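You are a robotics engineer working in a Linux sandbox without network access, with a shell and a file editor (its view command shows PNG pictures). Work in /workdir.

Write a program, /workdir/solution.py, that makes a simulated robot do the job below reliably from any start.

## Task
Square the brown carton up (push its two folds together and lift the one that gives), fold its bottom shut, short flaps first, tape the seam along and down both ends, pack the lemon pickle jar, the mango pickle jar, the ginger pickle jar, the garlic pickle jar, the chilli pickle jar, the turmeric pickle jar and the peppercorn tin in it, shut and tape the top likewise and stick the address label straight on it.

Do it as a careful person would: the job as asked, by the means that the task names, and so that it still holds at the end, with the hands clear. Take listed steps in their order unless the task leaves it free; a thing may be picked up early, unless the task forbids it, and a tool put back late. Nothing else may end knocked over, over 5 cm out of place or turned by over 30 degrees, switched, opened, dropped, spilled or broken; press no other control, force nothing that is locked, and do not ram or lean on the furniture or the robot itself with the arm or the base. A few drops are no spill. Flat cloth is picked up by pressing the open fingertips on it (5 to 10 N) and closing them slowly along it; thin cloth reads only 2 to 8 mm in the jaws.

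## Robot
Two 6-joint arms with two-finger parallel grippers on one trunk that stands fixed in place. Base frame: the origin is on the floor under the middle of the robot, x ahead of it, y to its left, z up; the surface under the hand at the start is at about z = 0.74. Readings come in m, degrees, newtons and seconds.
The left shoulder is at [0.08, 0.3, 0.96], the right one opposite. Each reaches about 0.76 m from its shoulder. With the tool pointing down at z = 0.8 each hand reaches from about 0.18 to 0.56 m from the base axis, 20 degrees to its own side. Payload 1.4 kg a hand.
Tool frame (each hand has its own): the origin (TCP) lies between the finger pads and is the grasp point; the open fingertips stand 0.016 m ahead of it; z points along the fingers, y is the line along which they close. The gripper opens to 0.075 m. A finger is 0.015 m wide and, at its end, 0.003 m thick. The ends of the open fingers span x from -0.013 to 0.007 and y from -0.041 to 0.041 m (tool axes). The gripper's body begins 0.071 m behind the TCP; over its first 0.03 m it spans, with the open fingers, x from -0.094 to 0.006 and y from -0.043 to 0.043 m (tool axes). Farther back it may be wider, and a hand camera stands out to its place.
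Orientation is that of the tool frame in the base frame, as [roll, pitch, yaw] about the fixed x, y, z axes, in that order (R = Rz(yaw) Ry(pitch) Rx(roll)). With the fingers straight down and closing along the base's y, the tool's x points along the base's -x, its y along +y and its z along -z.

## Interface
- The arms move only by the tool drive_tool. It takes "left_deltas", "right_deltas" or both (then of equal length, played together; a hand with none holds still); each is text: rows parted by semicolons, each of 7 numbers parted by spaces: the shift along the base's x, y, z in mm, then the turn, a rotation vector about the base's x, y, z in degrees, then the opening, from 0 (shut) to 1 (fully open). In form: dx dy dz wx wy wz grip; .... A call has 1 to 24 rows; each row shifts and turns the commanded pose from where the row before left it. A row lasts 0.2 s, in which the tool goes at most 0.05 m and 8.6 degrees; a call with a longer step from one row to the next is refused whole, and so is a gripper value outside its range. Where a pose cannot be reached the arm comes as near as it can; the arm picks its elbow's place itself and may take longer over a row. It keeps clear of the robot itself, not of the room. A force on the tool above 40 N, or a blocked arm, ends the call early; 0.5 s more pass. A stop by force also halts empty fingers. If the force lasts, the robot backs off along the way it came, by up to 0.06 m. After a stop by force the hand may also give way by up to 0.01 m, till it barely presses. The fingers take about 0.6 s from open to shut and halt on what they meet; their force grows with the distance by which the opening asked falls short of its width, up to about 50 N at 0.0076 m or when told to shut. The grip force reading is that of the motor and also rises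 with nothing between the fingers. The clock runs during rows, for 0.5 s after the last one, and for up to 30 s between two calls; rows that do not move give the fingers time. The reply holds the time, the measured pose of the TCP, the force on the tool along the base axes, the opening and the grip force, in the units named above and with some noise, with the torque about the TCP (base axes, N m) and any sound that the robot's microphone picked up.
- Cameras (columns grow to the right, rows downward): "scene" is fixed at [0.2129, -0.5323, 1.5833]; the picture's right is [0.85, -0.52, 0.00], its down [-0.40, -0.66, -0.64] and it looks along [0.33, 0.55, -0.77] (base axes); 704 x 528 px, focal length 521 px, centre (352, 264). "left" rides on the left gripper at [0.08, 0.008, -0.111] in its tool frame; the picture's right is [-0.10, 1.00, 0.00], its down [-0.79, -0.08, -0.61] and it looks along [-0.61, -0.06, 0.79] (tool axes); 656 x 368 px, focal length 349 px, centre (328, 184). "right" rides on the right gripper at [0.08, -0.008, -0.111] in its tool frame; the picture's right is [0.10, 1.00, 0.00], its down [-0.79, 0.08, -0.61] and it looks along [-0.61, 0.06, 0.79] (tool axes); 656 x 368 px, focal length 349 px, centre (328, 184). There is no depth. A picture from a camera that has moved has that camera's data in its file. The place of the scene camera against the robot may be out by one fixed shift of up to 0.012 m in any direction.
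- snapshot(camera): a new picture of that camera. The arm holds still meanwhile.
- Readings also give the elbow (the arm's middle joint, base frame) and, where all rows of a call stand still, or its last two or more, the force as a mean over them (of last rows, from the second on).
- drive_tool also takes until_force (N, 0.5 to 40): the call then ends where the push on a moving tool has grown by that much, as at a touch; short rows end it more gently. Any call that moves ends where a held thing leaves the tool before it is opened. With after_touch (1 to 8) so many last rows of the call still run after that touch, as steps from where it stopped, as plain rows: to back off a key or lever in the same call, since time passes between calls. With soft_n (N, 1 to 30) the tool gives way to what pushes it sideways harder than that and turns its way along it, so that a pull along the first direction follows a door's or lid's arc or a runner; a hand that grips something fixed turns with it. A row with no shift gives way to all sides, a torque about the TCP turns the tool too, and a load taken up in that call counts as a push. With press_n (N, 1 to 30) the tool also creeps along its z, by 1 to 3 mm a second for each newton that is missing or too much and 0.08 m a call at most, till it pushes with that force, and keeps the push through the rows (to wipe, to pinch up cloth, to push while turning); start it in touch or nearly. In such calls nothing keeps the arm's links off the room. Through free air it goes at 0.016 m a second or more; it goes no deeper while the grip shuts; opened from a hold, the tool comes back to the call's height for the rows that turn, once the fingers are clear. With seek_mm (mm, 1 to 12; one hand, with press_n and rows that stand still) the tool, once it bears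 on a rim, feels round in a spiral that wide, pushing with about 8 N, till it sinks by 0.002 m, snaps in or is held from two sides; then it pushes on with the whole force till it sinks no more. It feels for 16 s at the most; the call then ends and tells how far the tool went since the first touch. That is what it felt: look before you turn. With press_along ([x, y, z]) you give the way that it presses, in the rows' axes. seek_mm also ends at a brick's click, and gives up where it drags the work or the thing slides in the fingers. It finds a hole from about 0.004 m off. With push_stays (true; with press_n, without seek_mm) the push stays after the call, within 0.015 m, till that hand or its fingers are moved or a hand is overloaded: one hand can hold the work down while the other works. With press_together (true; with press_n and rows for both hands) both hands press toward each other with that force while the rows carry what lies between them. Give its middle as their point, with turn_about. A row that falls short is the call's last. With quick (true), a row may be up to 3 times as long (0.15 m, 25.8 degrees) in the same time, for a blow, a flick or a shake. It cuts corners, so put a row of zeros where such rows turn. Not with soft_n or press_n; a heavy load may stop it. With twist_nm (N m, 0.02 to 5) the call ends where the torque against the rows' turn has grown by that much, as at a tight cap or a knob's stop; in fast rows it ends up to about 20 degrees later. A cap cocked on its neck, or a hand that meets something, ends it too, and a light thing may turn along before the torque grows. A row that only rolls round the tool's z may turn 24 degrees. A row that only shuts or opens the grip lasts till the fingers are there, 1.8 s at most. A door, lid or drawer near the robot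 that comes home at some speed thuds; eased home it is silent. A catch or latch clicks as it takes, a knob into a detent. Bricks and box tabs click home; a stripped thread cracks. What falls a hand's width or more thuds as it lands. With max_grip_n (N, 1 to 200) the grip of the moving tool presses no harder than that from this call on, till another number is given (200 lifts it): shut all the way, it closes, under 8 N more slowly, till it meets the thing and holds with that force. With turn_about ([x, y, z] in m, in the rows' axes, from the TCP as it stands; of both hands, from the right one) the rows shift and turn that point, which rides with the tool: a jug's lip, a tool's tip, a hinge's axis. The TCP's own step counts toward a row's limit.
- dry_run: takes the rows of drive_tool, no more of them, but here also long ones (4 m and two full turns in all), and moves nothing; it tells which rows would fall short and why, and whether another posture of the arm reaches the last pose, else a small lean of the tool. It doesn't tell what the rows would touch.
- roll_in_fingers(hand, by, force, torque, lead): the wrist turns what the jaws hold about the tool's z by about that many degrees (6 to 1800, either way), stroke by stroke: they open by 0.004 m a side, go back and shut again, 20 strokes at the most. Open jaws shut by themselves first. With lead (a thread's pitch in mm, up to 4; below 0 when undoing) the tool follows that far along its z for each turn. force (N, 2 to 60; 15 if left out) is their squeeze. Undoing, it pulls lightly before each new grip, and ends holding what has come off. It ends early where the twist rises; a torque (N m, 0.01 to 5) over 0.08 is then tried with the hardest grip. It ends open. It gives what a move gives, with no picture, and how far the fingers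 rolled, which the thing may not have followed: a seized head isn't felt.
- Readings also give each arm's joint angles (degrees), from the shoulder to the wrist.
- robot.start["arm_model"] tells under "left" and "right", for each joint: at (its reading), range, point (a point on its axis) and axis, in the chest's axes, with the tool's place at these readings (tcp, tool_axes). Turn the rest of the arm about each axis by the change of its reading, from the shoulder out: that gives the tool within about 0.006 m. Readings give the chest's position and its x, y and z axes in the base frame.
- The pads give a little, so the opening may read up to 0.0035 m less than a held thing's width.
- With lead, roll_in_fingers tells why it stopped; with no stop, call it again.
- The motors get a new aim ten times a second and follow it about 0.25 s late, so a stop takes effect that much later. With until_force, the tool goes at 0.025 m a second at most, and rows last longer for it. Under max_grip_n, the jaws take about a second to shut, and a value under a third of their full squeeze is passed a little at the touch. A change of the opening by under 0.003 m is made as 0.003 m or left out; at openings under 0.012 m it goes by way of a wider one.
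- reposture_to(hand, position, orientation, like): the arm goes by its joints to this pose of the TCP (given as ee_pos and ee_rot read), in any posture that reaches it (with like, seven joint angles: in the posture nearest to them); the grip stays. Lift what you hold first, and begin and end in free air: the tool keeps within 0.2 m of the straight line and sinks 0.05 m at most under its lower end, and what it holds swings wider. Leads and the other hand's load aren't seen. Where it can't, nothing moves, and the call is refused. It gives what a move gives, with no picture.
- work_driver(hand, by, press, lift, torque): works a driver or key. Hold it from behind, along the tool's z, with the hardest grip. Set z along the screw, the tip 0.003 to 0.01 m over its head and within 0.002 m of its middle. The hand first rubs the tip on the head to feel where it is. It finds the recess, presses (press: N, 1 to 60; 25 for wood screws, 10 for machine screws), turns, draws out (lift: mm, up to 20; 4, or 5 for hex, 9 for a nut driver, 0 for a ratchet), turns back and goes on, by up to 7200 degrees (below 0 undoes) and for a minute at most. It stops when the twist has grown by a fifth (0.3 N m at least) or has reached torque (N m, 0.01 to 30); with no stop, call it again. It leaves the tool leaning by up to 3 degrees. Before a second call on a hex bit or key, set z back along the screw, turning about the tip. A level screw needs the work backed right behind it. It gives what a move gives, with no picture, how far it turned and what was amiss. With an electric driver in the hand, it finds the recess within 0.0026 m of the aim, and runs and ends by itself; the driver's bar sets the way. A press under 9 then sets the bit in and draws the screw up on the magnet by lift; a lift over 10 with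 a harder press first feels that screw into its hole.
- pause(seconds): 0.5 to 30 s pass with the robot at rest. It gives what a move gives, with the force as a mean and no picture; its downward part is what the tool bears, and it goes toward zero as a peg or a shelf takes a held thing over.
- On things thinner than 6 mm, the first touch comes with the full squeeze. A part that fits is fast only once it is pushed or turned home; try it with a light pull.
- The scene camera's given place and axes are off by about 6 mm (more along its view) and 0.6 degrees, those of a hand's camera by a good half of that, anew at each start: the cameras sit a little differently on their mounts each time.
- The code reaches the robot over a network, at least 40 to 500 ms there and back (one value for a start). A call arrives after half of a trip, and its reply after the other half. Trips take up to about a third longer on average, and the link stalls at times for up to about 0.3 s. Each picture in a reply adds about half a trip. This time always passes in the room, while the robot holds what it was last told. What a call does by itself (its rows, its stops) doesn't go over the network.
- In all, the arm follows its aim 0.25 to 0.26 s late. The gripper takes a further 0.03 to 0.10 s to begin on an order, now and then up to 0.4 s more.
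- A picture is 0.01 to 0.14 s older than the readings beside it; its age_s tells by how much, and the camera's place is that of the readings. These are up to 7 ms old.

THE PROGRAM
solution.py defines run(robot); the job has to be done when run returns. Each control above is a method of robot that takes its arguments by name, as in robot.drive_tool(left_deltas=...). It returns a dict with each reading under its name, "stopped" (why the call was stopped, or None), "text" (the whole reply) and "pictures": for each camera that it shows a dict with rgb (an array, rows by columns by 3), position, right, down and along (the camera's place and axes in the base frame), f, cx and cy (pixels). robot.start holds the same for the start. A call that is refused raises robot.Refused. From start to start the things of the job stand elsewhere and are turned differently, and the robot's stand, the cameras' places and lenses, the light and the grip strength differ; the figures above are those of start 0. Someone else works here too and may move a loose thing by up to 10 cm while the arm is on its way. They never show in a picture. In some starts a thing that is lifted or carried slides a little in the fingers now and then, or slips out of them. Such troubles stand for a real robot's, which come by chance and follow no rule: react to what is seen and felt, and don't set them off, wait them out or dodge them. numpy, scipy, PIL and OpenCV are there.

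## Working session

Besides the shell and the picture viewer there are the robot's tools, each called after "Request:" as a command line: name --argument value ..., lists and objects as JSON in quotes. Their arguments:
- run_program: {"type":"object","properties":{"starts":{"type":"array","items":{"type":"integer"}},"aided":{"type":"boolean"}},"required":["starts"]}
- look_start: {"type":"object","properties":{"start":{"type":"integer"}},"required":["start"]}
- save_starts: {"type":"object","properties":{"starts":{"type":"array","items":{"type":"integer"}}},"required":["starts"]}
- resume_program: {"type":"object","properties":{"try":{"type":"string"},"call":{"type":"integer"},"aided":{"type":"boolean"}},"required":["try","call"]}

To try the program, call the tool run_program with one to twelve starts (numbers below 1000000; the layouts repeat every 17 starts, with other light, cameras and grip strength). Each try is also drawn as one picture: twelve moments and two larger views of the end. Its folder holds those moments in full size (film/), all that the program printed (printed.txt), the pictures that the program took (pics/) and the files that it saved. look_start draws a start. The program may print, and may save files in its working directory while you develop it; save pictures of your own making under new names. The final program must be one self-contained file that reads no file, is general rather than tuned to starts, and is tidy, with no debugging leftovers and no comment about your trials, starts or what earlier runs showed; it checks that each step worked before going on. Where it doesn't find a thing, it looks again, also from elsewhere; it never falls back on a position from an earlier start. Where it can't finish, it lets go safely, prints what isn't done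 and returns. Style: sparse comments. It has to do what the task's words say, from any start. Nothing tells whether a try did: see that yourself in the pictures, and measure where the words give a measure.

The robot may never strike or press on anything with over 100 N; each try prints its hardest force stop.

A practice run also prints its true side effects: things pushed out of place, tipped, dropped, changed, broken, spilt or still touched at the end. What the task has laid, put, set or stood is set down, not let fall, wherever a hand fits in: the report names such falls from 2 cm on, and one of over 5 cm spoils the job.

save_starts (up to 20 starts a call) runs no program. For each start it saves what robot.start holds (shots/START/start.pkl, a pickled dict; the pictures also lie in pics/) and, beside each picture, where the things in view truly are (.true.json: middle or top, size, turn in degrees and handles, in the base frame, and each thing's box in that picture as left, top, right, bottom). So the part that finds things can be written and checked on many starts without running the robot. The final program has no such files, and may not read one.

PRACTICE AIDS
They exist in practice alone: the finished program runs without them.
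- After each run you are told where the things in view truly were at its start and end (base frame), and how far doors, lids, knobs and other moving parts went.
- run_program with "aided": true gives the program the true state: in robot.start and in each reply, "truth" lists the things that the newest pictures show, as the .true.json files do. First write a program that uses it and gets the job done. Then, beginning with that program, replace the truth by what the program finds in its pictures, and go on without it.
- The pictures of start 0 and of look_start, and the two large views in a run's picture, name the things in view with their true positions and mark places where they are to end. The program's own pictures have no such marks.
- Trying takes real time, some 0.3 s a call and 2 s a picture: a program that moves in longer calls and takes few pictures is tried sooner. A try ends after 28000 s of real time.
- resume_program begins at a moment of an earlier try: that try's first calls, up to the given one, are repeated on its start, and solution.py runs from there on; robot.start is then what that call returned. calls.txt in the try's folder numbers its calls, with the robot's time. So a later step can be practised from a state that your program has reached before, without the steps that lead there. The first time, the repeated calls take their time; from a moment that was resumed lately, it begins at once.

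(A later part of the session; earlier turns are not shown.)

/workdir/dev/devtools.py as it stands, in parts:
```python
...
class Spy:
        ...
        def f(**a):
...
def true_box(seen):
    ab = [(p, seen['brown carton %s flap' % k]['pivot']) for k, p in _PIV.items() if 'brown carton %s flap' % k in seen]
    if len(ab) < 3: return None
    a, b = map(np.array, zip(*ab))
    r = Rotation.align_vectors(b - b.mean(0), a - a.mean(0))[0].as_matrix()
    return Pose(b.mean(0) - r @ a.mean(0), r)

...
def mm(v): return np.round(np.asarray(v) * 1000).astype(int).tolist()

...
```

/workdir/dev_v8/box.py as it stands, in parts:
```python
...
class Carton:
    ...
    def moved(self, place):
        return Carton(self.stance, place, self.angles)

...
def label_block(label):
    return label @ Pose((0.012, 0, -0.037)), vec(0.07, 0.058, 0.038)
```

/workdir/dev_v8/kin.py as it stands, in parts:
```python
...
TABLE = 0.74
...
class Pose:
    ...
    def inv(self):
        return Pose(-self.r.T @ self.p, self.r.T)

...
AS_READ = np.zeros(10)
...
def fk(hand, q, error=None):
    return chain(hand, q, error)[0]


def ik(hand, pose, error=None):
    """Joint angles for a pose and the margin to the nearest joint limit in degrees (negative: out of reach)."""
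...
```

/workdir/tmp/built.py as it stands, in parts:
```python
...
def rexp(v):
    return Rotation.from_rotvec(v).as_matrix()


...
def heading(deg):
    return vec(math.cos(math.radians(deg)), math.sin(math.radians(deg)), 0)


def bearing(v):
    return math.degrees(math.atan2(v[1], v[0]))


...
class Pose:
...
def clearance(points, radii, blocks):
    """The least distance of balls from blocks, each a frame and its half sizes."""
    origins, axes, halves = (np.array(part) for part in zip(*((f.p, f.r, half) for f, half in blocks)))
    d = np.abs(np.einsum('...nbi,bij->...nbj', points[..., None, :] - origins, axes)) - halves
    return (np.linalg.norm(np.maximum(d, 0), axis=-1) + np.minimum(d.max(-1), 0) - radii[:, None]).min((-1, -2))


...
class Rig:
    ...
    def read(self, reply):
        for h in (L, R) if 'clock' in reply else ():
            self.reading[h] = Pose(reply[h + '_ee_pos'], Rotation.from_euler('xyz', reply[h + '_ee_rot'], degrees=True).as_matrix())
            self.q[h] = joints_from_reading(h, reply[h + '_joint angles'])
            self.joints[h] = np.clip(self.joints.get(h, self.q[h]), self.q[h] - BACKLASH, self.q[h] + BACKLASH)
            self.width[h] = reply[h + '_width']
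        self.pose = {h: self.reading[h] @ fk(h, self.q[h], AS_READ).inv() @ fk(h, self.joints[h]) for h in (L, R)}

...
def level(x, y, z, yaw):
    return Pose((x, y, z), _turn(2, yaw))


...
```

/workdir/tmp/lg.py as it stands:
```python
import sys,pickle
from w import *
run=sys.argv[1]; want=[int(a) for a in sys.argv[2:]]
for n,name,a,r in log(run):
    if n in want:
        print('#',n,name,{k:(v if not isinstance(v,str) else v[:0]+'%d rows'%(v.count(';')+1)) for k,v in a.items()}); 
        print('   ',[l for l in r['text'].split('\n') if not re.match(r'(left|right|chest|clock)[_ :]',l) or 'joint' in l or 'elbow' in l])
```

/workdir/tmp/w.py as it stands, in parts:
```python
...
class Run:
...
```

```bash
cd /workdir; cat dev/eyes.py
```

```text
from sight import *
from box import *
from gun import *
from jars import *

TIN = 'peppercorn tin'
GOODS = ['lemon pickle jar', 'mango pickle jar', 'ginger pickle jar', 'garlic pickle jar', 'chilli pickle jar', 'turmeric pickle jar', TIN]
TOPS = dict({name: TABLE + 0.07 for name in GOODS}, **{TIN: TABLE + 0.052, 'reel': TABLE + 0.056})
LID_R = 0.0226
# Half the height, the radius, the lid's radius and the height of the lid's lower edge over the middle.
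SIZES = dict({name: (0.035, 0.025, LID_R, 0.021) for name in GOODS}, **{TIN: (0.026, 0.021, 0.0205, 0.009)})
# Hue, strength and purity of the coloured lids, as `lid_name` measures them.
LID_COLOURS = {GOODS[0]: (64, 0.2, 1.1), GOODS[1]: (133, -0.9, 0.7), GOODS[2]: (18, -1.1, 0.48), GOODS[4]: (1, 0.1, 1.15), GOODS[5]: (15.5, 0.25, 1.05)}
# Tool positions and `hand_axes` from which the two cameras see the whole table with the wrists turned many ways.
SURVEY = {L: [((0.35, 0.15, 1.05), (15, 30, -60)), ((0.45, 0.2, 0.95), (-90, 45, 180)), ((0.35, 0.15, 1.1), (-60, 45, -75)),
              ((0.3, 0.1, 1.05), (15, 45, 165)), ((0.4, 0.35, 1.0), (60, 15, 105))],
          R: [((0.4, 0.0, 0.95), (105, 30, 150)), ((0.3, -0.15, 1.05), (15, 30, 75)), ((0.4, -0.35, 0.95), (45, 45, 150)),
              ((0.5, -0.3, 1.05), (-30, 30, -60)), ((0.5, -0.35, 1.0), (-60, 30, -165))]}
WATCH = {L: Pose((0.25, 0.3, 1.1), hand_axes(0, 45, 45)), R: Pose((0.4, -0.4, 1.1), hand_axes(30, 45, -45))}


def lid_name(radius, colour, grey):
    """Tells the goods apart by the lid's colour against the table's; a sheen leaves the hue of linear light as it is."""
    light = np.exp(2.2 * (colour - grey))
    chroma = light[:2] - light[1:]
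    purity = np.linalg.norm(colour[:2] - colour[1:])
    if purity < 0.13:
        return GOODS[3] if min((colour.mean() - grey + 0.05) / 0.2, 0.6) + (radius - 0.0216) / 0.001 > 0 else TIN
    features = vec(bearing(chroma), math.log(np.linalg.norm(chroma)), purity)
    miss = {name: np.linalg.norm((features - own) / (5, 0.6, 0.3)) for name, own in LID_COLOURS.items()}
    name = min(miss, key=miss.get)
    return name if miss[name] < 3.6 else None


def lids(view, area=(0.15, 0.8, -0.2, 0.58)):
    """The lids in a picture, as (name, pixel)."""
    grey = view.table_colour()
    grey = 5.0 if grey is None else grey.mean()
    found = [(lid_name(radius, colour, grey), share, middle) for share, middle, radius, colour in discs(view, TOPS[GOODS[0]], LID_R, area)]
    return [(name, view.project(middle)) for name, share, middle in found if name and (name != TIN or share > 0.9)] + tins(view, area)


def tins(view, area):
    """The tin's lid mirrors the room, so it is found by the blue band under it."""
    count, blobs, sizes, middles = cv2.connectedComponentsWithStats((view.blue * view.usable > 0.5).astype(np.uint8))
    for k in sorted(range(1, count), key=lambda k: -sizes[k, cv2.CC_STAT_AREA])[:4]:
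        front = view.on_plane(middles[k], TABLE + 0.02)
        toward = bearing(view.pose.p - front)
        arc = np.array([[0.021 * heading(toward + a) + z * Z for z in (0.004, 0.035)] for a in range(-80, 81, 20)])

        def band(v):
            return np.hstack([arc[1:], arc[:-1]]) + vec(*v, TABLE)

        if sizes[k, cv2.CC_STAT_AREA] > 60 and area[0] < front[0] < area[1] and area[2] < front[1] < area[3]:
            v = cover([view], 'blue', band, [(front - 0.015 * heading(toward))[:2]], (0.004, 0.004), 1, 1)[1]
            blob, model = blobs == k, silhouette(view, band(v)) > 0
            if (blob & model).sum() > 0.5 * (blob | model).sum():
                return [(TIN, view.project(vec(*v, TOPS[TIN])))]
    return []


def lid_near(view, name, top):
    """The middle of a lid that a close picture shows about where it is expected."""
    radius = SIZES[name][2]
    rims = [rim_of(view, top + d, radius) for d in [0 * X] + [0.009 * heading(a) for a in range(0, 360, 60)]]
    rims = [rim for rim in rims if rim[0] > 0.5 and 0.88 < rim[2] / radius < 1.12]
    return max(rims, key=lambda rim: rim[0])[1] if rims else None


def reels(view, area=(0.3, 0.7, -0.62, -0.15)):
    """The red middle of the tape gun's reel, where a picture shows it."""
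    return [('reel', view.project(middle)) for _, middle, _, colour in discs(view, TOPS['reel'], REEL_R, area, 0.45)
            if colour[0] - colour[1] > 0.55 and colour[1] - colour[2] < 0.3]


def left_edge(views):
    """Where the table ends, at the dark gap before the side wall."""
    grid, falls, count = plane(0.3, 0.6, 0.4, 0.64, TABLE, 0.002), 0, 30
    for view in views:
        uv = view.project(grid)
        light, usable = sample(view.log, uv).mean(2), sample(view.usable, uv) > 0.99
        both = usable[:, :-4] & usable[:, 4:]
        falls, count = falls + (np.clip(light[:, :-4] - light[:, 4:], -0.1, 0.1) * both).sum(0), count + both.sum(0)
    return grid[0, 2 + np.argmax(falls / count), 1]


def arm_error(hand, v):
    """An arm's error from that of its joints and of its tool's place in the middle of its reach."""
    q = ik(hand, Pose((0.35, 0.2 * SIDE[hand], 0.9), down()), AS_READ)[0]
    return np.r_[v[:6], v[6:9] + fk(hand, q, AS_READ).p - fk(hand, q, np.r_[v[:6], 0, 0, 0, 0]).p, 1]


def calibrate(views):
    """Finds the errors of both arms and all cameras, the lids and the flat carton so that all pictures agree."""
    sightings = [(view, name, uv) for view in views for name, uv in lids(view) + reels(view)]
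    names = sorted({name for _, name, _ in sightings})
    places = []
    for name in names:
        points = np.array([view.on_plane(uv, TOPS[name]) for view, other, uv in sightings if other == name])
        places += list(points[np.minimum(np.linalg.norm(points[:, None] - points, axis=2), 0.06).sum(1).argmin(), :2])
    arm = np.r_[0.45, 0.5, 0.7, 2, 1.5, 2.7, [0.003] * 3, [0.0015] * 3, [0.005] * 3]
    spread = np.r_[arm, arm, [0.012] * 3, [0.008] * 3, 0.3, 0.3, 100, [0.3] * len(places)]
    start = np.r_[np.zeros(36), 0.42, 0.02, 95, places]

    def apply(v):
        errors = {L: arm_error(L, v), R: arm_error(R, v[15:])}
        lenses = {L: v[9:15], R: v[24:30], 'scene': v[30:36]}
        for view in views:
            view.correct(errors.get(view.name), lenses[view.name])
        return errors, lenses, {name: vec(*v[39 + 2 * k:41 + 2 * k], TOPS[name]) for k, name in enumerate(names)}

    def flat(v):
        return Carton(LYING, v, [2]).quads

    def misfit(scaled, matches, soft):
        v = start + scaled * spread
        spots = apply(v)[2]
        quads = flat(v[36:39])
        misses = np.concatenate([view.project(spots[name]) - uv for view, name, uv in sightings] + [0.45 * match(quads) for match in matches])
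        return np.r_[misses / (1 + (misses / soft) ** 2) ** 0.4, scaled]

    scaled = np.zeros(len(start))
    for reach, soft in ((0, 30), (0, 5), (12, 3), (5, 2)):
        v = start + scaled * spread
        apply(v)
        if reach == 12:
            v[36:39] = cover(views, 'tan', flat, [v[36:39]], (0.03, 0.03, 10), (1, 1, 300), 4)[1]
        matches = [outline_match(view, flat(v[36:39]), reach) for view in views] if reach else []
        scaled = least_squares(misfit, (v - start) / spread, args=(matches, soft), method='lm', ftol=1e-3, max_nfev=600).x
    errors, lenses, spots = apply(start + scaled * spread)
    misses = [(name, np.linalg.norm(view.project(spots[name]) - uv)) for view, name, uv in sightings]
    return errors, lenses, {name: spots[name] for name, miss in misses if miss < 4}, (start + scaled * spread)[36:39]


class Eyes(Rig):
    """What stands where on the table, as the three cameras show it."""

    def __init__(self, robot):
        super().__init__(robot)
        self.jars, self.packed, self.guesses, self.given_way = {}, [], [], collections.Counter()
        self.carton = self.gun = self.label = None
        self.fixtures = [(Pose((0.5, 0, TABLE)), vec(0.4, 1, 0.1)), board(0.6), beyond(0.45 * Y, Y)]

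    def furniture(self):
        blocks = self.fixtures + (self.carton.blocks if self.carton else [])
        return blocks + ([gun_block(self.gun)] if self.gun else []) + ([label_block(self.label)] if self.label else [])

    def obstacles(self):
        return self.furniture() + [jar_block(top) for top in self.jars.values()]

    def shoot(self, name):
        view = View(name, self.call('snapshot', camera=name)['pictures'][name], self.q.get(name), self.joints.get(name))
        if name in self.q:
            view.hide_fingers(self.width[name])
        return view

    def hide_arms(self, view):
        for hand in {L, R} - {view.name}:
            view.hide(self.body(hand, self.pose[hand]))
        return view

    def look(self, name):
        view = self.shoot(name)
        view.correct(ERROR.get(name), self.lenses[name])
        view.balance(self.casts[name])
        return self.hide_arms(view)

    def look_round(self, hand):
        """Views of a hand's half of the table from one place after another."""
        for point, axes in SURVEY[hand][::-1]:
            self.travel({OTHER[hand]: WATCH[OTHER[hand]], hand: Pose(vec(*point) + 0.03 * Z, hand_axes(*axes))})
            yield [self.look(hand), self.look('scene')]

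    def survey(self):
        views = []
        for hand in (L, R):
            self.place(hand, self.pose[hand])
        for pair in zip(SURVEY[L][::-1], SURVEY[R]):
            self.travel({h: Pose(point, hand_axes(*axes)) for h, (point, axes) in zip((L, R), pair)}, grip={L: 0, R: 0}, rest=1)
            views += [self.hide_arms(self.shoot(h)) for h in (L, R)]
        views.append(self.hide_arms(self.shoot('scene')))
        self.casts = {}
        for name in (L, R, 'scene'):
            colours = [view.table_colour() for view in views if view.name == name]
            self.casts[name] = np.median([c for c in colours if c is not None] or [np.full(3, 5.0)], 0)
        for view in views:
            view.balance(self.casts[view.name])
        errors, self.lenses, spots, place = calibrate(views)
        self.recalibrate(errors)
        self.jars = {name: spots[name] for name in GOODS if name in spots}
        self.carton = Carton(LYING, place, [2])
        if not self.fit_carton(views, [self.carton]):
            raise Trouble('the flat carton is not to be seen')
        self.edge = left_edge(views)
        self.find_gun(views)
        self.find_label(views)
        for name in GOODS:
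            if name not in self.jars:
                self.find_jar(name)
        self.fence()

    def fence(self):
        """Bounds the board, the side wall and the things beyond the tape gun by what was seen before them."""
        tops = list(self.jars.values())
        front = max([0.62] + [x + 0.04 for x, y, _ in tops if y < 0.2])
        left = min([0.24] + [y - 0.07 for x, y, _ in tops if y >= 0.2 and x + 0.04 > front])
        self.fixtures = [board(front, left), beyond((self.edge + 0.012) * Y, Y),
                         (Pose((0.5, self.gun.p[1] - 0.45, TABLE)), vec(0.4, 0.3, 0.16))]

    def note_lids(self, view, lost=None):
        """Returns the goods that a view shows on the table, and takes note of any that has been moved."""
        seen, strays = {}, {}
        for name, uv in lids(view)[::-1]:
            same = [other for other, top in self.jars.items() if view.miss(uv, top) < 0.018]
            if same:
                seen[same[0]] = view.on_plane(uv, TOPS[same[0]])
            elif name not in self.packed:
                strays[name] = view.on_plane(uv, TOPS[name])
        for name, top in strays.items():
            if name not in seen and (name == lost or np.linalg.norm(top - self.jars.get(name, top)) < 0.125):
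                self.jars[name] = seen[name] = top
        return seen

    def check_lid(self, hand, name):
        """Where the lid is that a hand has come over, or None if it is gone."""
        view = self.look(hand)
        near, seen = lid_near(view, name, self.jars[name]), self.note_lids(view).get(name)
        if near is not None and np.linalg.norm(near - self.jars[name]) < 0.02:
            return near
        return self.jars[name] if seen is None and name in self.note_lids(self.look('scene')) else seen

    def find_jar(self, name):
        """Looks round till two views agree on where one of the goods stands; if it has toppled, returns its frame."""
        views, tops = [], {}
        for pair in self.look_round(L):
            views[-1:] = pair
            for view in pair:
                top = self.note_lids(view, name).get(name)
                if top is not None:
                    tops[tuple(view.pose.p)] = top
                    if sum(np.linalg.norm(top - other) < 0.012 for other in tops.values()) > 1:
                        return None
        for view in views:
            self.hide_goods(view, name)
            view.usable[cv2.dilate(silhouette(view, self.carton.quads), np.ones((7, 7))) > 0] = 0
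        merit, frame = lying(views, SIZES[name], (0.2, 0.72, -0.12, self.edge))
        self.report('lying', name, merit, frame)
        if merit > (85 if tops else 60):
            return frame
        if not tops:
            raise Trouble('the %s is not to be seen' % name)

    def hide_goods(self, view, but=None):
        view.hide([(*(top - Z * low), 0.028) for name, top in self.jars.items() for low in (0.012, 0.045) if name != but])

    def find_gun(self, views, guess=None):
        for views in itertools.chain([views], self.look_round(R)):
            starts = [(*view.on_plane(uv, TOPS['reel'])[:2], yaw) for view in views for _, uv in reels(view) for yaw in range(-180, 180, 15)]
            starts += [(*(guess @ REEL)[:2], bearing(guess.r[:, 0]))] if guess else []
            if starts:
                _, v, share = cover(views, 'crimson', lambda v: gun_solids(gun_by_reel(*v)), starts, (0.008, 0.008, 4), (0.05, 0.05, 30), 1 + len(views) // 4)
                self.report('gun', v, share)
                if share > 0.7:
                    self.gun = gun_by_reel(*v)
                    return
        raise Trouble('the tape gun is not to be seen')

    def seat_of_gun(self):
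        """The right tool's pose in the frame of the gun that it holds."""
        def solids(v):
            return held_solids(self.pose[R] @ handle_grip(*v, X, 0.003).inv())

        starts = [(along, 20) for along in np.arange(-0.05, 0.07, 0.01)]
        along, slant = cover([self.look(R)], 'warm', solids, starts, (0.004, 3), (0.05, 20), 1)[1]
        self.report('seat', along, slant)
        return handle_grip(along + 0.008, slant, X, 0.008)

    def find_label(self, views):
        known = [(*self.label.p[:2], bearing(self.label.r[:, 0]))] if self.label else []
        grid = list(itertools.product(np.arange(0.58, 0.88, 0.025), np.arange(-0.52, -0.16, 0.025), (-25, 0, 25)))
        for views in itertools.chain([views], self.look_round(R)):
            views = [view for view in views if view.name != L]
            for view in views:
                view.hide(moved(self.gun, GUN_BALLS))
            v = known.pop() if known else cover(views, 'dark', feeder_solids, grid, (0.02, 0.02, 15), (1, 1, 300), 6, holes=1)[1]
            _, v, share = cover(views, 'dark', feeder_solids, [v], (0.005, 0.005, 4), (1, 1, 300), holes=1)
            self.report('label', v, share)
            if share > 0.67 and v[0] > 0.57 and abs(v[2]) < 45:
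                self.label = level(v[0], v[1], LABEL_Z, v[2])
                return
        raise Trouble('the address label is not to be seen')

    def label_on_carton(self):
        """The label's frame on the shut carton, or None if the top is bare."""
        def label(v):
            return self.carton.moved(v[:3]).frame @ level(v[3], v[4], 0.002, v[5])

        def solids(v):
            return [*self.carton.moved(v[:3]).quads, label(v) @ LABEL]

        self.travel(WATCH, grip={L: 0, R: 0}, rest=1)
        views = [self.look(name) for name in (L, R, 'scene')]
        _, place, bare = cover(views, 'tan', lambda v: self.carton.moved(v).quads, [self.carton.place], (0.01, 0.01, 5), (0.02, 0.02, 15))
        starts = [(*place, x, y, 0) for x in (-0.03, 0, 0.03) for y in (0, 0.034)]
        _, v, share = cover(views, 'tan', solids, starts, [0.006, 0.006, 3] * 2, [0.02, 0.02, 15] * 2, holes=1)
        self.report('stuck', v, bare, share)
        if share > bare + 0.04:
            return label(v)

    def fit_carton(self, views, guesses):
        """Takes over whichever guess at the carton can be brought to agree with the views best."""
        for view in views:
            self.hide_goods(view)
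            view.hide(moved(self.gun, GUN_BALLS) if self.gun else [])
        fits = []
        for guess in guesses:
            def model(v):
                return Carton(guess.stance, v[:3], v[3:]).quads

            v, flaps = np.r_[guess.place, guess.angles], len(guess.angles)
            v = cover(views, 'tan', model, [v], [0.02, 0.02, 10] + [0] * flaps, [0.02, 0.02, 15] + [1] * flaps, 4)[1]
            fits.append((*cover(views, 'tan', model, [v], [0.006, 0.006, 3] + [24] * flaps, [0.02, 0.02, 15] + [1] * flaps), guess.stance))
        _, v, share, stance = max(fits, key=lambda fit: fit[0])
        self.report('carton', v, share, stance)
        if share > 0.85:
            self.carton = Carton(stance, v[:3], v[3:])
            self.guesses = [self.carton]
        return share > 0.85

    def watch(self, *guesses):
        """Steps back and sees how the carton stands now; the guesses say what the last move may have made of it."""
        self.guesses += guesses
        self.travel(WATCH, grip={L: 0, R: 0}, rest=1)
        views = [self.look(name) for name in (L, R, 'scene')]
        if self.fit_carton(views, self.guesses):
            return views
        for more in self.look_round(R):
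            if self.fit_carton(views + more, [guess.moved(guess.place + 0.06 * heading(a)) for guess in self.guesses for a in (0, 90, 180, 270)]):
                return views
        raise Trouble('the carton does not stand as it should')

    def report(self, *what):
        pass
```

```bash
cd /workdir/tmp; cat ../dev/box.py | sed -n 60,97p; cat > z4.py <<'E'
from w import *
def back_path(r,n):
    e=[x for x in r.log if x[0]==n][0]; a=e[2]; rep=e[3]
    pose=Pose(rep['right_ee_pos'],Rotation.from_euler('xyz',rep['right_ee_rot'],degrees=True).as_matrix()); out=[pose]
    for row in a['right_deltas'].split(';')[::-1]:
        v=np.array(row.split(),float); pose=Pose(pose.p-v[:3]/1000,rexp(-np.radians(v[3:6]))@pose.r); out.append(pose)
    return [fk(R,ik(R,p,AS_READ)[0]) for p in out[::-1]]
for s in (2,3,4,6,7,14,15):
    r=Run('104_start%d'%s); notes=open('/workdir/runs/%s/notes.txt'%r.run).read().splitlines(); lab=label_block(r.d['label'])
    for i,l in enumerate(notes):
        m=re.match(r'#(\d+) handle',l)
        if not m or 'seat' not in notes[i+1]: continue
        n0=int(m[1]); n1=int(notes[i+1].split()[0][1:]); fail=any('catch' in x for x in notes[i:i+16])
        P=[p for n in range(n0+2,n1) for p in back_path(r,n)]
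        B=[moved(p@HOLD.inv(),GUN_BALLS) for p in P]
        print(s,n0,'FAIL' if fail else 'ok  ',len(P),'low',mm(min((b[:,2]-b[:,3]).min() for b in B)-TABLE),'label',mm(min(clearance(b[:,:3],b[:,3],[lab]) for b in B)),'board',mm(min(clearance(b[:,:3],b[:,3],r.d['fixtures'][:1]) for b in B)), 'roller',[mm(p@HOLD.inv()@ROLLER) for p in P[::5]])
    print('  label',mm(lab[0].p),mm(lab[1]))
E
python z4.py
```

```text
        self.quads = self.frame @ (lying_quads(*angles) if stance == LYING else standing_quads(angles, depth))

    def moved(self, place):
        return Carton(self.stance, place, self.angles)

    def folded(self, *angles):
        return Carton(self.stance, self.place, angles)

    def angle_of(self, out):
        return self.angles[np.argmax(np.dot(ENDS + SIDES, out))]

    def with_flap(self, out, angle):
        return self.folded(*np.where(np.dot(ENDS + SIDES, out) > 0.5, angle, self.angles))

    def near(self, place, within, turned):
        return np.linalg.norm(self.place[:2] - place[:2]) < within and abs(self.place[2] - place[2]) < turned

    def blocks(self):
        sides = [(q.mean(0), q[1] - q[0], q[3] - q[0]) for q in self.quads]
        return [(Pose(middle, tool_axes(np.cross(a, b), a)), vec(np.linalg.norm(a), np.linalg.norm(b), 0.005) / 2) for middle, a, b in sides]


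def corners(xs, ys, zs):
    return np.array(list(itertools.product(xs, ys, zs)))


LABEL = corners((-0.057, 0.057), (-0.038, 0.038), [0])


def feeder_solids(v):
    """The dark feeder and the label on it, whose middle and heading are given."""
    label = level(v[0], v[1], LABEL_Z, v[2])
    return [label @ corners((-0.027, 0.082), (-0.058, 0.058), (TABLE - LABEL_Z, -0.001)), label @ LABEL]


def label_block(label):
    return label @ Pose((0.012, 0, -0.037)), vec(0.07, 0.058, 0.038)
2 216 ok   30 low 122 label 61 board 25 roller [[580, -424, 904], [556, -305, 982], [491, -231, 1004], [443, -213, 986], [454, -231, 966], [503, -245, 993]]
2 507 ok   27 low 67 label 49 board -29 roller [[571, -421, 913], [556, -294, 944], [503, -214, 931], [472, -186, 883], [503, -186, 835], [574, -176, 825]]
  label [659, -412, 778] [70, 58, 38]
3 225 ok   31 low 131 label 80 board 82 roller [[560, -329, 909], [505, -243, 992], [421, -207, 1012], [368, -224, 985], [384, -276, 952], [444, -312, 960], [537, -207, 902]]
3 555 ok   30 low 70 label 48 board 19 roller [[545, -328, 912], [510, -234, 959], [448, -189, 955], [416, -194, 911], [451, -225, 864], [524, -243, 852]]
  label [673, -339, 778] [70, 58, 38]
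4 207 ok   30 low 139 label 142 board 41 roller [[555, -342, 917], [500, -250, 998], [416, -210, 1013], [366, -227, 984], [388, -280, 956], [451, -299, 935]]
4 509 FAIL 25 low 65 label 71 board -38 roller [[553, -348, 910], [528, -239, 940], [476, -179, 923], [458, -168, 872], [510, -175, 828]]
4 553 ok   25 low 67 label 72 board -36 roller [[541, -348, 911], [518, -244, 940], [470, -186, 922], [456, -174, 872], [510, -179, 829]]
  label [751, -325, 778] [70, 58, 38]
6 199 ok   31 low 126 label 70 board 26 roller [[562, -339, 906], [511, -247, 986], [432, -207, 1006], [381, -221, 980], [397, -268, 948], [449, -305, 953], [547, -201, 900]]
6 521 FAIL 25 low 77 label 38 board -16 roller [[547, -327, 918], [520, -224, 952], [467, -171, 937], [450, -166, 886], [504, -180, 839]]
6 565 ok   25 low 72 label 32 board -23 roller [[539, -328, 913], [515, -226, 947], [465, -173, 932], [451, -168, 881], [507, -180, 834]]
6 597 FAIL 25 low 67 label 28 board -20 roller [[530, -330, 910], [508, -232, 941], [462, -180, 924], [450, -174, 873], [507, -184, 829]]
6 641 FAIL 25 low 67 label 28 board -22 roller [[521, -330, 909], [501, -233, 939], [457, -181, 923], [447, -174, 873], [505, -181, 829]]
  label [661, -309, 778] [70, 58, 38]
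7 227 ok   28 low 130 label 108 board -12 roller [[523, -362, 909], [506, -261, 965], [454, -202, 974], [425, -193, 945], [459, -210, 913], [528, -212, 914]]
7 534 FAIL 27 low 69 label 47 board -29 roller [[517, -364, 912], [507, -262, 946], [466, -202, 933], [449, -188, 885], [495, -195, 837], [576, -187, 827]]
7 578 ok   27 low 66 label 42 board -30 roller [[507, -367, 908], [499, -269, 940], [462, -209, 927], [448, -194, 880], [496, -197, 833], [576, -185, 823]]
  label [690, -369, 778] [70, 58, 38]
14 258 ok   30 low 134 label 93 board -7 roller [[557, -324, 911], [517, -231, 980], [449, -188, 992], [409, -196, 964], [437, -234, 931], [503, -259, 929]]
14 622 FAIL 25 low 68 label 37 board -26 roller [[547, -326, 912], [519, -221, 944], [465, -168, 928], [448, -163, 876], [501, -178, 830]]
14 667 FAIL 25 low 67 label 34 board -35 roller [[537, -323, 909], [511, -222, 941], [461, -169, 925], [446, -162, 874], [501, -173, 829]]
14 712 FAIL 25 low 66 label 36 board -29 roller [[526, -327, 911], [502, -229, 939], [455, -178, 921], [444, -173, 871], [501, -182, 828]]
  label [689, -308, 778] [70, 58, 38]
15 186 ok   31 low 129 label 73 board 85 roller [[556, -337, 907], [504, -247, 988], [422, -211, 1009], [369, -227, 982], [385, -278, 950], [440, -316, 963], [540, -213, 910]]
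15 507 ok   30 low 71 label 25 board 16 roller [[541, -333, 911], [508, -241, 954], [448, -197, 951], [418, -203, 908], [456, -236, 862], [533, -256, 853]]
  label [677, -304, 778] [70, 58, 38]
```

```bash
cd /workdir; cp -r dev dev_v9; grep -n "#62[0-9]" runs/104_start14/moves.txt | cut -c1-150; grep -n "#5[67][0-9]" runs/104_start6/moves.txt | cut -c1-150; cd tmp; python lg.py 104_start6 571; cat fake.py; cat ed.py
```

```text
464:#620 r tip[400, -421, 784] miss[0, -1, 1] F[0, -1, 1] w75
465:#621 r tip[399, -421, 744] miss[1, -2, 1] F[0, 0, 2] w75
466:#622 r tip[398, -421, 744] miss[2, -2, 1] F[0, 0, 3] w22
467:#623 r tip[393, -427, 891] miss[7, 4, 14] F[-1, 2, -7] w22
468:#624 r tip[624, -204, 1006] miss[8, 4, 33] F[0, 0, -5] w22
469:#626 l tip[387, -2, 919] miss[1, -3, 1] F[-2, 4, -2] w75
470:#627 l tip[389, -10, 846] miss[-45, 42, -69] F[-3, 4, 25] w74
471:#628 l tip[391, -13, 847] miss[-46, 45, -70] F[-2, 4, 24] w47
422:#562 r tip[391, -426, 783] miss[2, -1, 2] F[1, -1, 2] w75
423:#563 r tip[392, -427, 785] miss[3, 0, 1] F[-4, 4, 1] w75
424:#564 r tip[392, -427, 745] miss[3, -1, 0] F[-1, 1, 4] w75
425:#565 r tip[394, -429, 745] miss[1, 1, 0] F[1, -2, 4] w22
426:#566 r tip[387, -433, 892] miss[6, 6, 13] F[0, 0, -5] w22
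427:#567 r tip[632, -201, 1009] miss[11, 1, 30] F[-5, 0, -5] w22
428:#569 l tip[393, -13, 918] miss[0, -2, 2] F[-3, 3, 0] w75
429:#570 l tip[391, -16, 842] miss[-42, 40, -65] F[-4, 4, 23] w74
430:#571 l tip[395, -21, 850] miss[0, 0, 0] F[1, -1, 4] w63
431:#575 l tip[397, -21, 852] miss[-2, 0, -2] F[-2, 1, 4] w45 r tip[604, -204, 941] miss[21, 1, 51] F[0, 0, -2] w22
432:#576 l tip[397, -22, 852] miss[-2, 1, -2] F[0, 1, 4] w56 r tip[604, -204, 941] miss[21, 1, 51] F[0, 1, -2] w22
433:#577 l tip[379, -7, 944] miss[4, -4, 12] F[0, 0, -2] w56 r tip[590, -229, 1002] miss[18, 4, 57] F[-5, 2, -8] w22
# 571 drive_tool {'left_deltas': '3 rows'}
    ['left_joint angles: [43.1, 26.2, 0.0, 102.9, 19.4, 88.7, 5.8]', 'left_elbow: [0.16, 0.207, 1.197]', 'right_joint angles: [-2.6, 31.6, 0.0, 81.7, 9.7, 41.8, -24.8]', 'right_elbow: [0.218, -0.3069, 1.1849]', "left joints allow a turn about the tool's z of: [120.0, -110.0]", 'stops so far: 1, the hardest at 40 N', 'stopped in row 1 (left hand): the force on the tool passed its limit at 40 N (the readings are from after the stop); the commanded pose is now the measured one']
import sys,pickle,time,traceback; sys.path.insert(0,'/workdir/dev')
from job import *
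from layouts import layout
np.set_printoptions(precision=3,suppress=True,linewidth=170)
GUN={0:(.34,-.387),1:(.29,-.437),2:(.34,-.487),5:(.34,-.387),6:(.34,-.387),11:(.34,-.437),13:(.39,-.337),14:(.34,-.387),16:(.39,-.387),4:(.39,-.437),7:(.29,-.437),12:(.39,-.437),10:(.39,-.437),15:(.39,-.337),3:(.34,-.337)}
EDGE={11:0.482}
class Fake:
    class Refused(Exception): pass
    def __init__(s,start):
        st=pickle.load(open('/workdir/shots/%d/start.pkl'%start,'rb')); s.clock=0; s.low=99
        s.p={h:Pose(st[h+'_ee_pos'],Rotation.from_euler('xyz',st[h+'_ee_rot'],degrees=True).as_matrix()) for h in (L,R)}; s.w={L:.075,R:.075}; s.obj={L:0,R:0}; s.start=s.reply()
    def reply(s):
        d={'clock':s.clock,'stopped':None,'text':''}
        for h in (L,R):
            d[h+'_ee_pos']=s.p[h].p; d[h+'_ee_rot']=Rotation.from_matrix(s.p[h].r).as_euler('xyz',degrees=True); d[h+'_joint angles']=reading_from_joints(h,ik(h,s.p[h])[0]); d[h+'_width']=max(s.w[h],s.obj[h])
        return d
    def drive_tool(s,**a):
        rows={h:[np.array(r.split(),float) for r in a[h+'_deltas'].split(';')] for h in (L,R) if h+'_deltas' in a}
        for i in range(len(next(iter(rows.values())))):
            for h in rows:
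                r=rows[h][i]; s.p[h]=Pose(s.p[h].p+r[:3]/1000,rexp(np.radians(r[3:6]))@s.p[h].r); s.w[h]=r[6]*.075; s.low=min(s.low,ik(h,s.p[h])[1])
            s.clock+=.2
        s.clock+=.8
        return s.reply()
    def reposture_to(s,**a): return s.reply()
import job; job.lid_near=lambda v,n,t:t; _loaded=job.loaded
class Sim(Job):
    def __init__(s,start):
        super().__init__(Fake(start)); s.T=layout(start); s.n=start; s.moves=[]
    def survey(s):
        for pair in zip(SURVEY[L][::-1], SURVEY[R]):
            s.travel({h: Pose(point, hand_axes(*axes)) for h, (point, axes) in zip((L, R), pair)}, grip={L: 0, R: 0}, rest=1)
        T=s.T; EDGE.setdefault(s.n,max(0.47,max(T[n]['centre'][1] for n in GOODS)+0.04)); c=T.get('brown carton') or {'centre':[.43,-.02],'yaw':-85}
        s.carton=Carton(LYING,(*c['centre'][:2],c['yaw']+180),[2]); s.guesses=[s.carton]
        s.jars={n:vec(*T[n]['centre'][:2],TOPS[n]) for n in GOODS}; l=T['address label']
        s.edge=EDGE.get(s.n,0.47); s.label=level(*l['centre'][:2],LABEL_Z,l['yaw']+90); s.gun=level(*GUN.get(s.n,(.34,-.387)),.769,0); s.fence()
    def look(s,name): return None
    def check_lid(s,hand,name): return s.jars[name]
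    def seat_of_gun(s): return TAPE_GRIP
    def label_on_carton(s): s.travel(WATCH); return s.carton.frame@level(0,0.034,0.002,0)
    def note_lids(s,view,lost=None): return dict(s.jars)
    def find_gun(s,views,guess=None): pass
    def find_label(s,views): pass
    def fit_carton(s,views,guesses): s.guesses=[s.carton]; return True
    def report(s,*a): pass
    def take(s,hand,name,lean):
        s.robot.obj[hand]=.045; s.moves.append('%s%s%d'%(hand[0].upper()*(hand==R),name[:2],lean)); return super().take(hand,name,lean)
    def jaws(s,h,g,force=200):
        if g: s.robot.obj[h]=0
        elif force==200: s.robot.obj[h]=.021 if h==R else .003
        super().jaws(h,g,force)
    def square(s):
        job.loaded=lambda h,p,f,point=None: (_loaded(h,p,f), p)[1]
        d=np.linalg.norm
        class N:
            def __getattr__(s_,k): return getattr(np,k)
        try:
            s.sq=True; super().square()
        finally: job.loaded=_loaded; s.sq=False
    sq=False
    def tip(s,h): return super().tip(h)-(0.006*s.carton.frame.r[:,0] if s.sq else 0)
    def stand_up(s): s.robot.obj[L]=.003; super().stand_up()
    def ready_gun(s):
        super().ready_gun(); b=moved(s.gun,GUN_BALLS); s.moves.append("[gun %.0f]"%(1e3*clearance(b[:,:3],b[:,3],s.carton.blocks)))
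    def roll_tape(s): s.heard='rip snap'; super().roll_tape()
def go(n):
    s=Sim(n); t=time.time(); out=[]
    for what,step in STEPS:
        s.robot.low=99
        try: getattr(s,step.__name__)()
        except Trouble as e:
            tb=[f for f in traceback.extract_tb(e.__traceback__) if 'job.py' in f.filename]
            out.append('FAIL %s: %s %s'%(what,e,[f.lineno for f in tb])); break
        if s.robot.low<2: out.append('%s %.0f'%(step.__name__,s.robot.low))
    return '%d cpu %.0f robot %.0f %s | %s'%(n,time.time()-t,s.robot.clock,' '.join(s.moves),'; '.join(out))
if __name__=='__main__':
    from multiprocessing import Pool
    with Pool(2) as p:
        for r in p.imap(go,[int(a) for a in sys.argv[1:]] or range(17)): print(r,flush=True)
def sub(f,a,b):
    f='/workdir/dev/'+f; s=open(f).read(); assert s.count(a)==1,(f,a,s.count(a)); open(f,'w').write(s.replace(a,b))
def between(f,a,b,new):
    f='/workdir/dev/'+f; s=open(f).read(); assert s.count(a)==1,(f,a,s.count(a)); i=s.index(a); j=s.index(b,i); open(f,'w').write(s[:i]+new+s[j:])
```

```bash
cd /workdir; awk '/== 8 /,/== 9 /' runs/104_start10/notes.txt | cut -c1-150; cat dev/jars.py
```

```text
== 8 pack the goods: call 345 t 567
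#348 flap 0.0025
#356 carton upright [374, 48] [141.   1.   2.   1.   2.] share 0.97 ERR [-3, 9] -1.2 true [-1. nan -0.  1.]
#358 lid lemon  lean 35 was [-3, 7] now [1, 7]
#370 stow lemon pickle jar 0.7508 -0.081 0
#376 carton upright [392, 43] [137.   2.   2.   0.   2.] share 0.97 ERR [-4, 8] -1.2 true [-1. nan -0.  1.]
#379 lid mango  lean 14 was [-1, 7] now [0, 6]
#392 lid mango  lean 0 was [0, 9] now [-1, 6]
#403 stow mango pickle jar 0.7494 0.081 0
#409 carton upright [391, 43] [137.   2.   2.   0.   2.] share 0.96 ERR [-4, 8] -1.6 true [-1. nan -0.  1.]
#411 lid ginger lean 0 was [-1, 7] now [-1, 6]
#423 stow ginger pickle jar 0.751 -0.045 0.051
#429 carton upright [391, 43] [137.   2.   2.   0.   1.] share 0.96 ERR [-5, 9] -1.5 true [-1. -1. -0.  1.]
#432 lid garlic lean 14 was [-1, 6] now [0, 5]
#445 lid garlic lean 0 was [0, 7] now [-1, 8]
#457 stow garlic pickle jar 0.7527 -0.045 -0.051
#463 carton upright [392, 42] [137.   2.   2.   0.   1.] share 0.95 ERR [-3, 9] -0.9 true [-1. -1. -0.  1.]
#465 lid chilli lean 0 was [-4, 6] now [1, 5]
#476 stow chilli pickle jar 0.748 0.045 0.051
#482 carton upright [392, 42] [137.   2.   2.   0.   1.] share 0.95 ERR [-4, 8] -1.0 true [-1. -1. -0.  1.]
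#484 lid turmer lean 0 was [-5, 6] now [-1, 5]
#495 stow turmeric pickle jar 0.752 0.045 -0.051
#501 carton upright [391, 43] [137.   2.   2.   0.   1.] share 0.96 ERR [-5, 10] -1.5 true [-1. -1. -0.  1.]
#504 lid pepper lean 46 was [0, 5] now [-1, 6]
#517 lid pepper lean 0 was [-8, 6] now [0, 6]
#528 stow peppercorn tin 0.7855 0.004 0
!! #529 the peppercorn tin does not reach the floor of the carton [504, 178]
#547 carton upright [392, 42] [137.   1.   2.   0.   1.] share 0.96 ERR [-3, 8] -1.1 true [-1. -1. -0.  1.]
#550 flap 0.0029
#559 carton upright [381, 43] [142.   1.   2.   0.   1.] share 0.96 ERR [-4, 10] -0.8 true [-1. -1. -0.  1.]
#561 lid pepper lean 0 was [-40, -4] now [0, 6]
#564 lid pepper lean 14 was [0, 6] now [0, 7]
#577 lid pepper lean 0 was [-4, 5] now [0, 6]
#587 stow peppercorn tin 0.7919 0.004 0
!! #588 the peppercorn tin does not reach the floor of the carton [504, 178]
#606 carton upright [381, 43] [141.   1.   2.   0.   1.] share 0.96 ERR [-4, 9] -1.3 true [-1. -1. -0.  1.]
#608 lid pepper lean 0 was [-2, 5] now [1, 6]
#618 stow peppercorn tin 0.7911 0.004 0
!! #619 the peppercorn tin does not reach the floor of the carton [504, 178]
#637 carton upright [381, 43] [141.   1.   2.   0.   1.] share 0.96 ERR [-4, 10] -1.2 true [-1. -1. -0.  1.]
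#639 lid pepper lean 0 was [-5, 4] now [0, 6]
#651 stow peppercorn tin 0.791 0.004 0
!! #652 the peppercorn tin does not reach the floor of the carton [504, 178]
from box import *

# Places in the carton (along, across), the lean of the hand, and the side to which its camera points.
SLOTS = [(-0.081, 0, 35, X), (0.081, 0, 0, X), (-0.045, 0.051, 0, Y), (-0.045, -0.051, 0, -Y),
         (0.045, 0.051, 0, Y), (0.045, -0.051, 0, -Y), (0.004, 0, 0, X)]
FLOOR = TABLE + 0.009
LEANS = (0, 14, 26, 36, 46, 54)


def jar_block(top):
    return Pose(top * vec(1, 1, 0.5) + Z * TABLE / 2), vec(0.022, 0.022, (top[2] - TABLE) / 2)


def jar_gap(balls, tops):
    """The least distance of balls from standing jars, each given by the middle of its lid."""
    if not len(tops):
        return 1.0
    d = balls[:, None, :3] - np.asarray(tops)
    return (np.hypot(np.maximum(np.hypot(d[..., 0], d[..., 1]) - 0.025, 0), np.maximum(d[..., 2], 0)) - balls[:, 3:]).min()


def roominess(hand, poses, others, blocks, least=0.2, opening=0.072):
    """How well an open hand gets through these poses between the goods: 1 is with room to spare, 0 just not."""
    merit = min(min(ik(hand, pose)[1] for pose in poses) / 10, 1)
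    if merit <= least:
        return -1.0
    balls = np.vstack([all_balls(hand, pose, opening) for pose in poses])
    return min(merit, min(jar_gap(balls, others), clearance(balls[:, :3], balls[:, 3], blocks + [TOP, TRUNK])) / 0.016)


def side_grips(leans):
    """Grips round the middle of a jar, in its frame, with the fingers leaning from its axis toward its x."""
    ways = itertools.product((0, 14, -14, 26, -26, 36, -36), leans, (0, 180))
    return [Pose(-(0.005 + 0.00015 * abs(roll)) * heading(roll), hand_axes(roll, lean, spin)) for roll, lean, spin in ways]


def jar_grip(hand, top, lean, deep, others, blocks):
    """The best way down to a standing jar at this lean: its merit and the poses to look from, pause at and grip in."""
    best = -1.0, None
    for yaw in range(-105, 106, 15) if lean == 0 else range(-45, 46, 15):
        toward = bearing(top - foot(hand)) + yaw
        pose = Pose(top - Z * (deep + 0.0001 * lean), down(toward, lean))
        path = [Pose(pose.p + (0.035 + 0.0005 * lean) * Z - (0.01 + 0.001 * lean) * pose.r[:, 2], down(toward, 0.7 * lean)),
                pose.shifted(0.035 * Z - 0.01 * pose.r[:, 2]), pose]
        merit = roominess(hand, path[1:], others, blocks, max(best[0], 0.2)) - 0.0005 * abs(yaw)
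        best = max(best, (merit, path), key=lambda way: way[0])
    return best
```

```bash
cd /workdir/tmp; cat > z5.py <<'E'
from w import *
run=sys.argv[1]; a,b=int(sys.argv[2]),int(sys.argv[3]); r=Run(run); last={}; box=None
for n,name,_,rep in r.log:
    if not a<=n<=b: continue
    T={t['name']:t for t in rep.get('truth',[])}; f=true_box(T)
    if f is not None: 
        u=f.r[:,0]*np.sign(f.r[:,0]@heading(130)); box=level(*f.p[:2],TABLE,bearing(u))
    for k,t in T.items():
        if k in GOODS and box is not None:
            p=box.inv()@vec(*t['centre'])
            if abs(p[0])<.13 and abs(p[1])<.1:
                key=(mm(p),t['tilt'])
                if k not in last or np.abs(np.subtract(key[0],last[k][0])).max()>2: print(n,k[:6],*key); last[k]=key
E
python z5.py 104_start10 345 530; echo; python z5.py 104_start14 330 560; grep -n "#4[0-7][0-9]" ../runs/104_start10/moves.txt | cut -c1-100 | sed -n 10,60p
```

```text
364 lemon  [-46, 4, 223] 2
365 lemon  [-46, 4, 134] 2
366 lemon  [-50, 3, 116] 2
367 lemon  [-57, 1, 124] 2
368 lemon  [-60, -2, 127] 2
369 lemon  [-74, -3, 59] 1
370 lemon  [-58, 0, 46] 1
371 lemon  [-56, 0, 42] 0
374 lemon  [-59, 3, 42] 0
385 lemon  [-56, 0, 42] 0
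392 lemon  [-58, 3, 42] 0
398 mango  [70, 3, 229] 4
399 mango  [72, 1, 138] 1
400 mango  [74, 1, 120] 1
401 mango  [74, -3, 124] 1
402 mango  [85, -4, 51] 1
403 mango  [85, -4, 43] 1
417 ginger [-27, 34, 224] 8
418 ginger [-26, 30, 135] 2
419 ginger [-28, 36, 118] 2
420 ginger [-30, 36, 124] 2
421 ginger [-32, 36, 127] 2
422 lemon  [-63, -6, 42] 0
422 ginger [-33, 41, 52] 18
423 ginger [-36, 40, 47] 18
424 lemon  [-66, -10, 42] 0
424 ginger [-32, 27, 42] 0
425 ginger [-24, 27, 41] 11
451 garlic [-29, -28, 224] 7
452 garlic [-26, -25, 135] 1
453 garlic [-31, -35, 118] 1
454 garlic [-31, -39, 123] 1
455 garlic [-33, -41, 128] 1
456 garlic [-36, -52, 54] 1
457 garlic [-40, -53, 48] 0
458 garlic [-40, -52, 42] 0
471 chilli [43, 36, 229] 2
472 chilli [44, 33, 138] 2
473 chilli [48, 39, 119] 2
474 chilli [46, 40, 125] 2
475 chilli [55, 45, 51] 2
476 chilli [53, 48, 43] 2
490 turmer [44, -31, 226] 1
491 turmer [44, -31, 137] 1
492 turmer [46, -37, 119] 1
493 turmer [45, -41, 124] 1
494 turmer [54, -52, 50] 1
495 turmer [51, -53, 46] 0
496 turmer [52, -52, 42] 0
523 pepper [8, -3, 218] 8
524 pepper [7, -1, 134] 1
525 pepper [8, -1, 113] 1
526 pepper [7, -1, 117] 1
527 pepper [33, -6, 88] 24
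528 pepper [37, -8, 76] 31
529 pepper [-1, -2, 228] 46
530 ginger [3, 8, 29] 88

363 lemon  [-51, 8, 222] 3
364 lemon  [-49, 7, 132] 3
365 lemon  [-53, 7, 114] 3
366 lemon  [-61, 2, 123] 3
367 lemon  [-73, 1, 55] 1
368 lemon  [-58, 4, 43] 2
374 lemon  [-60, 7, 42] 0
382 lemon  [-58, 4, 42] 0
382 mango  [65, 4, 228] 6
383 lemon  [-59, 7, 42] 0
383 mango  [66, 6, 138] 0
384 mango  [71, 6, 121] 0
385 mango  [68, 2, 125] 0
386 mango  [83, 0, 52] 0
387 mango  [82, -1, 44] 0
401 lemon  [-58, 4, 42] 0
401 ginger [-33, 37, 225] 8
402 ginger [-29, 34, 133] 3
403 ginger [-33, 40, 116] 3
404 ginger [-34, 42, 122] 3
405 ginger [-38, 41, 125] 3
406 ginger [-35, 51, 106] 18
408 lemon  [-60, 1, 42] 0
408 ginger [-35, 27, 226] 23
413 ginger [-34, 28, 223] 23
414 ginger [-30, 30, 300] 28
417 lemon  [-62, 4, 42] 0
417 mango  [81, 2, 42] 0
427 lemon  [-60, 1, 42] 0
435 lemon  [-62, 4, 42] 0
440 lemon  [-60, 1, 42] 0
448 ginger [-30, 36, 225] 7
449 ginger [-28, 32, 134] 3
450 ginger [-31, 39, 117] 3
451 ginger [-32, 41, 122] 3
453 ginger [-39, 50, 50] 3
454 ginger [-41, 50, 43] 2
458 lemon  [-62, 4, 42] 0
462 ginger [-42, 54, 42] 0
466 lemon  [-60, 1, 42] 0
481 garlic [-29, -28, 220] 6
482 garlic [-31, -27, 136] 1
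483 garlic [-33, -36, 118] 1
484 garlic [-34, -39, 121] 1
486 garlic [-40, -51, 53] 1
487 garlic [-39, -50, 43] 1
491 lemon  [-62, 4, 42] 0
491 garlic [-42, -48, 42] 0
494 ginger [-41, 51, 42] 0
501 lemon  [-60, 1, 42] 0
501 garlic [-39, -50, 42] 0
501 chilli [42, 35, 228] 2
502 chilli [42, 34, 138] 2
503 chilli [45, 39, 120] 2
504 chilli [43, 45, 122] 2
505 chilli [42, 45, 125] 2
506 chilli [51, 49, 52] 2
507 chilli [51, 51, 43] 2
511 lemon  [-62, 4, 42] 0
511 garlic [-42, -48, 42] 0
514 ginger [-42, 54, 42] 0
514 garlic [-42, -45, 42] 0
515 lemon  [-60, 1, 42] 0
515 garlic [-39, -50, 42] 0
520 turmer [48, -67, 241] 5
521 turmer [41, -29, 226] 2
522 turmer [42, -29, 139] 1
523 turmer [44, -39, 121] 1
524 turmer [40, -41, 125] 1
526 turmer [51, -51, 51] 2
527 turmer [49, -52, 45] 1
528 turmer [50, -52, 42] 0
531 lemon  [-62, 4, 42] 0
531 ginger [-41, 51, 42] 0
531 garlic [-42, -48, 42] 0
534 ginger [-42, 54, 42] 0
534 garlic [-42, -45, 42] 0
534 turmer [47, -47, 42] 0
535 garlic [-40, -49, 42] 0
541 lemon  [-60, 1, 42] 0
541 pepper [6, 0, 220] 8
542 pepper [9, 1, 132] 2
543 pepper [7, 1, 114] 2
546 pepper [9, 1, 57] 2
547 pepper [9, 0, 46] 2
548 pepper [9, -4, 30] 0
551 lemon  [-62, 4, 42] 0
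551 ginger [-41, 51, 42] 0
551 turmer [48, -50, 42] 0
308:#413 l tip[440, 373, 832] miss[0, 4, 7] F[4, -1, 0] w74
309:#414 l tip[438, 373, 792] miss[3, 4, 3] F[-2, -1, 2] w74
310:#415 l tip[437, 373, 789] miss[4, 4, 6] F[0, 0, 1] w46
311:#416 l tip[439, 374, 882] miss[2, 3, 7] F[0, 0, -3] w46
312:#417 l tip[392, -4, 977] miss[6, 1, 12] F[-8, 6, -6] w46
313:#418 l tip[394, -2, 890] miss[4, -1, 9] F[2, -1, 0] w46
314:#419 l tip[392, -9, 873] miss[2, -2, 8] F[1, 0, 0] w46
315:#420 l tip[392, -10, 878] miss[3, -3, 9] F[-8, 7, -4] w46
316:#421 l tip[394, -11, 882] miss[2, -2, 8] F[-7, 6, -4] w46
317:#422 l tip[387, -21, 806] miss[7, -4, 9] F[-6, 4, -2] w46
318:#423 l tip[389, -23, 800] miss[6, -2, 5] F[0, 0, 2] w46
319:#424 l tip[389, -23, 800] miss[6, -2, 5] F[0, 0, 1] w57
320:#425 l tip[396, -6, 938] miss[2, 2, 1] F[-3, 2, -4] w57
321:#426 l tip[261, 295, 1088] miss[2, 3, 2] F[0, -1, 2] w0 r tip[408, -390, 1086] miss[2, -2, 4] F[
322:#430 r tip[408, -390, 1086] miss[2, -2, 4] F[0, 0, 0] w0
323:#431 l tip[572, 320, 850] miss[3, 0, 5] F[-1, 0, 0] w75
324:#433 l tip[579, 319, 835] miss[2, 0, 1] F[6, 1, 2] w75
325:#434 l tip[579, 320, 831] miss[4, 0, 5] F[0, 1, 1] w75
326:#435 l tip[584, 319, 789] miss[1, 1, 3] F[1, 0, 1] w75
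327:#436 l tip[582, 319, 785] miss[3, 0, 7] F[-4, 0, 1] w46
328:#437 l tip[579, 319, 876] miss[5, 0, 13] F[1, 0, -4] w46
329:#438 l tip[457, 418, 881] miss[5, 2, 4] F[8, 2, -1] w46
330:#439 l tip[455, 419, 798] miss[7, 2, 6] F[2, 0, 0] w46
331:#440 l tip[461, 420, 802] miss[6, 1, 9] F[-3, -2, -3] w46
332:#441 l tip[461, 420, 786] miss[6, 2, 1] F[0, -1, 4] w46
333:#442 l tip[461, 420, 786] miss[6, 2, 1] F[-1, 0, 0] w75
334:#443 l tip[453, 420, 853] miss[2, 0, 2] F[-8, -1, 0] w75
335:#444 l tip[455, 419, 833] miss[3, 1, 3] F[-7, -3, 0] w75
336:#446 l tip[455, 419, 833] miss[2, 2, 3] F[0, -1, 0] w75
337:#447 l tip[457, 420, 834] miss[1, 2, 4] F[-8, -2, -1] w75
338:#448 l tip[457, 421, 790] miss[2, 2, 4] F[1, 0, 2] w75
339:#449 l tip[455, 421, 788] miss[3, 2, 5] F[0, 0, 2] w46
340:#450 l tip[459, 421, 881] miss[0, 2, 8] F[1, 0, -4] w46
341:#451 l tip[434, 39, 977] miss[4, 2, 11] F[-6, 5, -5] w46
342:#452 l tip[432, 38, 889] miss[7, 3, 9] F[1, -2, 0] w46
343:#453 l tip[441, 42, 872] miss[5, 4, 8] F[2, -3, -1] w46
344:#454 l tip[443, 45, 876] miss[7, 4, 12] F[-8, 5, -3] w46
345:#455 l tip[447, 46, 881] miss[5, 5, 10] F[-3, 2, -2] w46
346:#456 l tip[455, 51, 807] miss[8, 1, 10] F[-8, 6, -2] w46
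347:#457 l tip[459, 49, 801] miss[5, 4, 6] F[0, -1, -1] w46
348:#458 l tip[458, 50, 801] miss[5, 3, 6] F[-3, 2, 0] w57
349:#459 l tip[438, 39, 936] miss[1, 2, 2] F[0, 0, -2] w57
350:#460 l tip[261, 298, 1089] miss[2, 0, 1] F[0, -1, 3] w0 r tip[408, -390, 1087] miss[2, -2, 4] F[
351:#464 l tip[314, 318, 834] miss[4, 3, 2] F[0, 1, 1] w75
352:#466 l tip[319, 317, 833] miss[4, 2, 3] F[-4, 0, 0] w75
353:#467 l tip[324, 317, 836] miss[2, 4, 2] F[-3, 0, 0] w75
354:#468 l tip[323, 318, 790] miss[3, 4, 4] F[0, 0, 1] w75
355:#469 l tip[323, 318, 789] miss[3, 3, 4] F[2, 0, 2] w46
356:#470 l tip[327, 319, 880] miss[1, 2, 5] F[0, -1, -4] w46
357:#471 l tip[343, 44, 983] miss[1, 2, 6] F[-5, 4, -5] w46
358:#472 l tip[344, 45, 892] miss[1, 1, 6] F[1, 0, 0] w46
```

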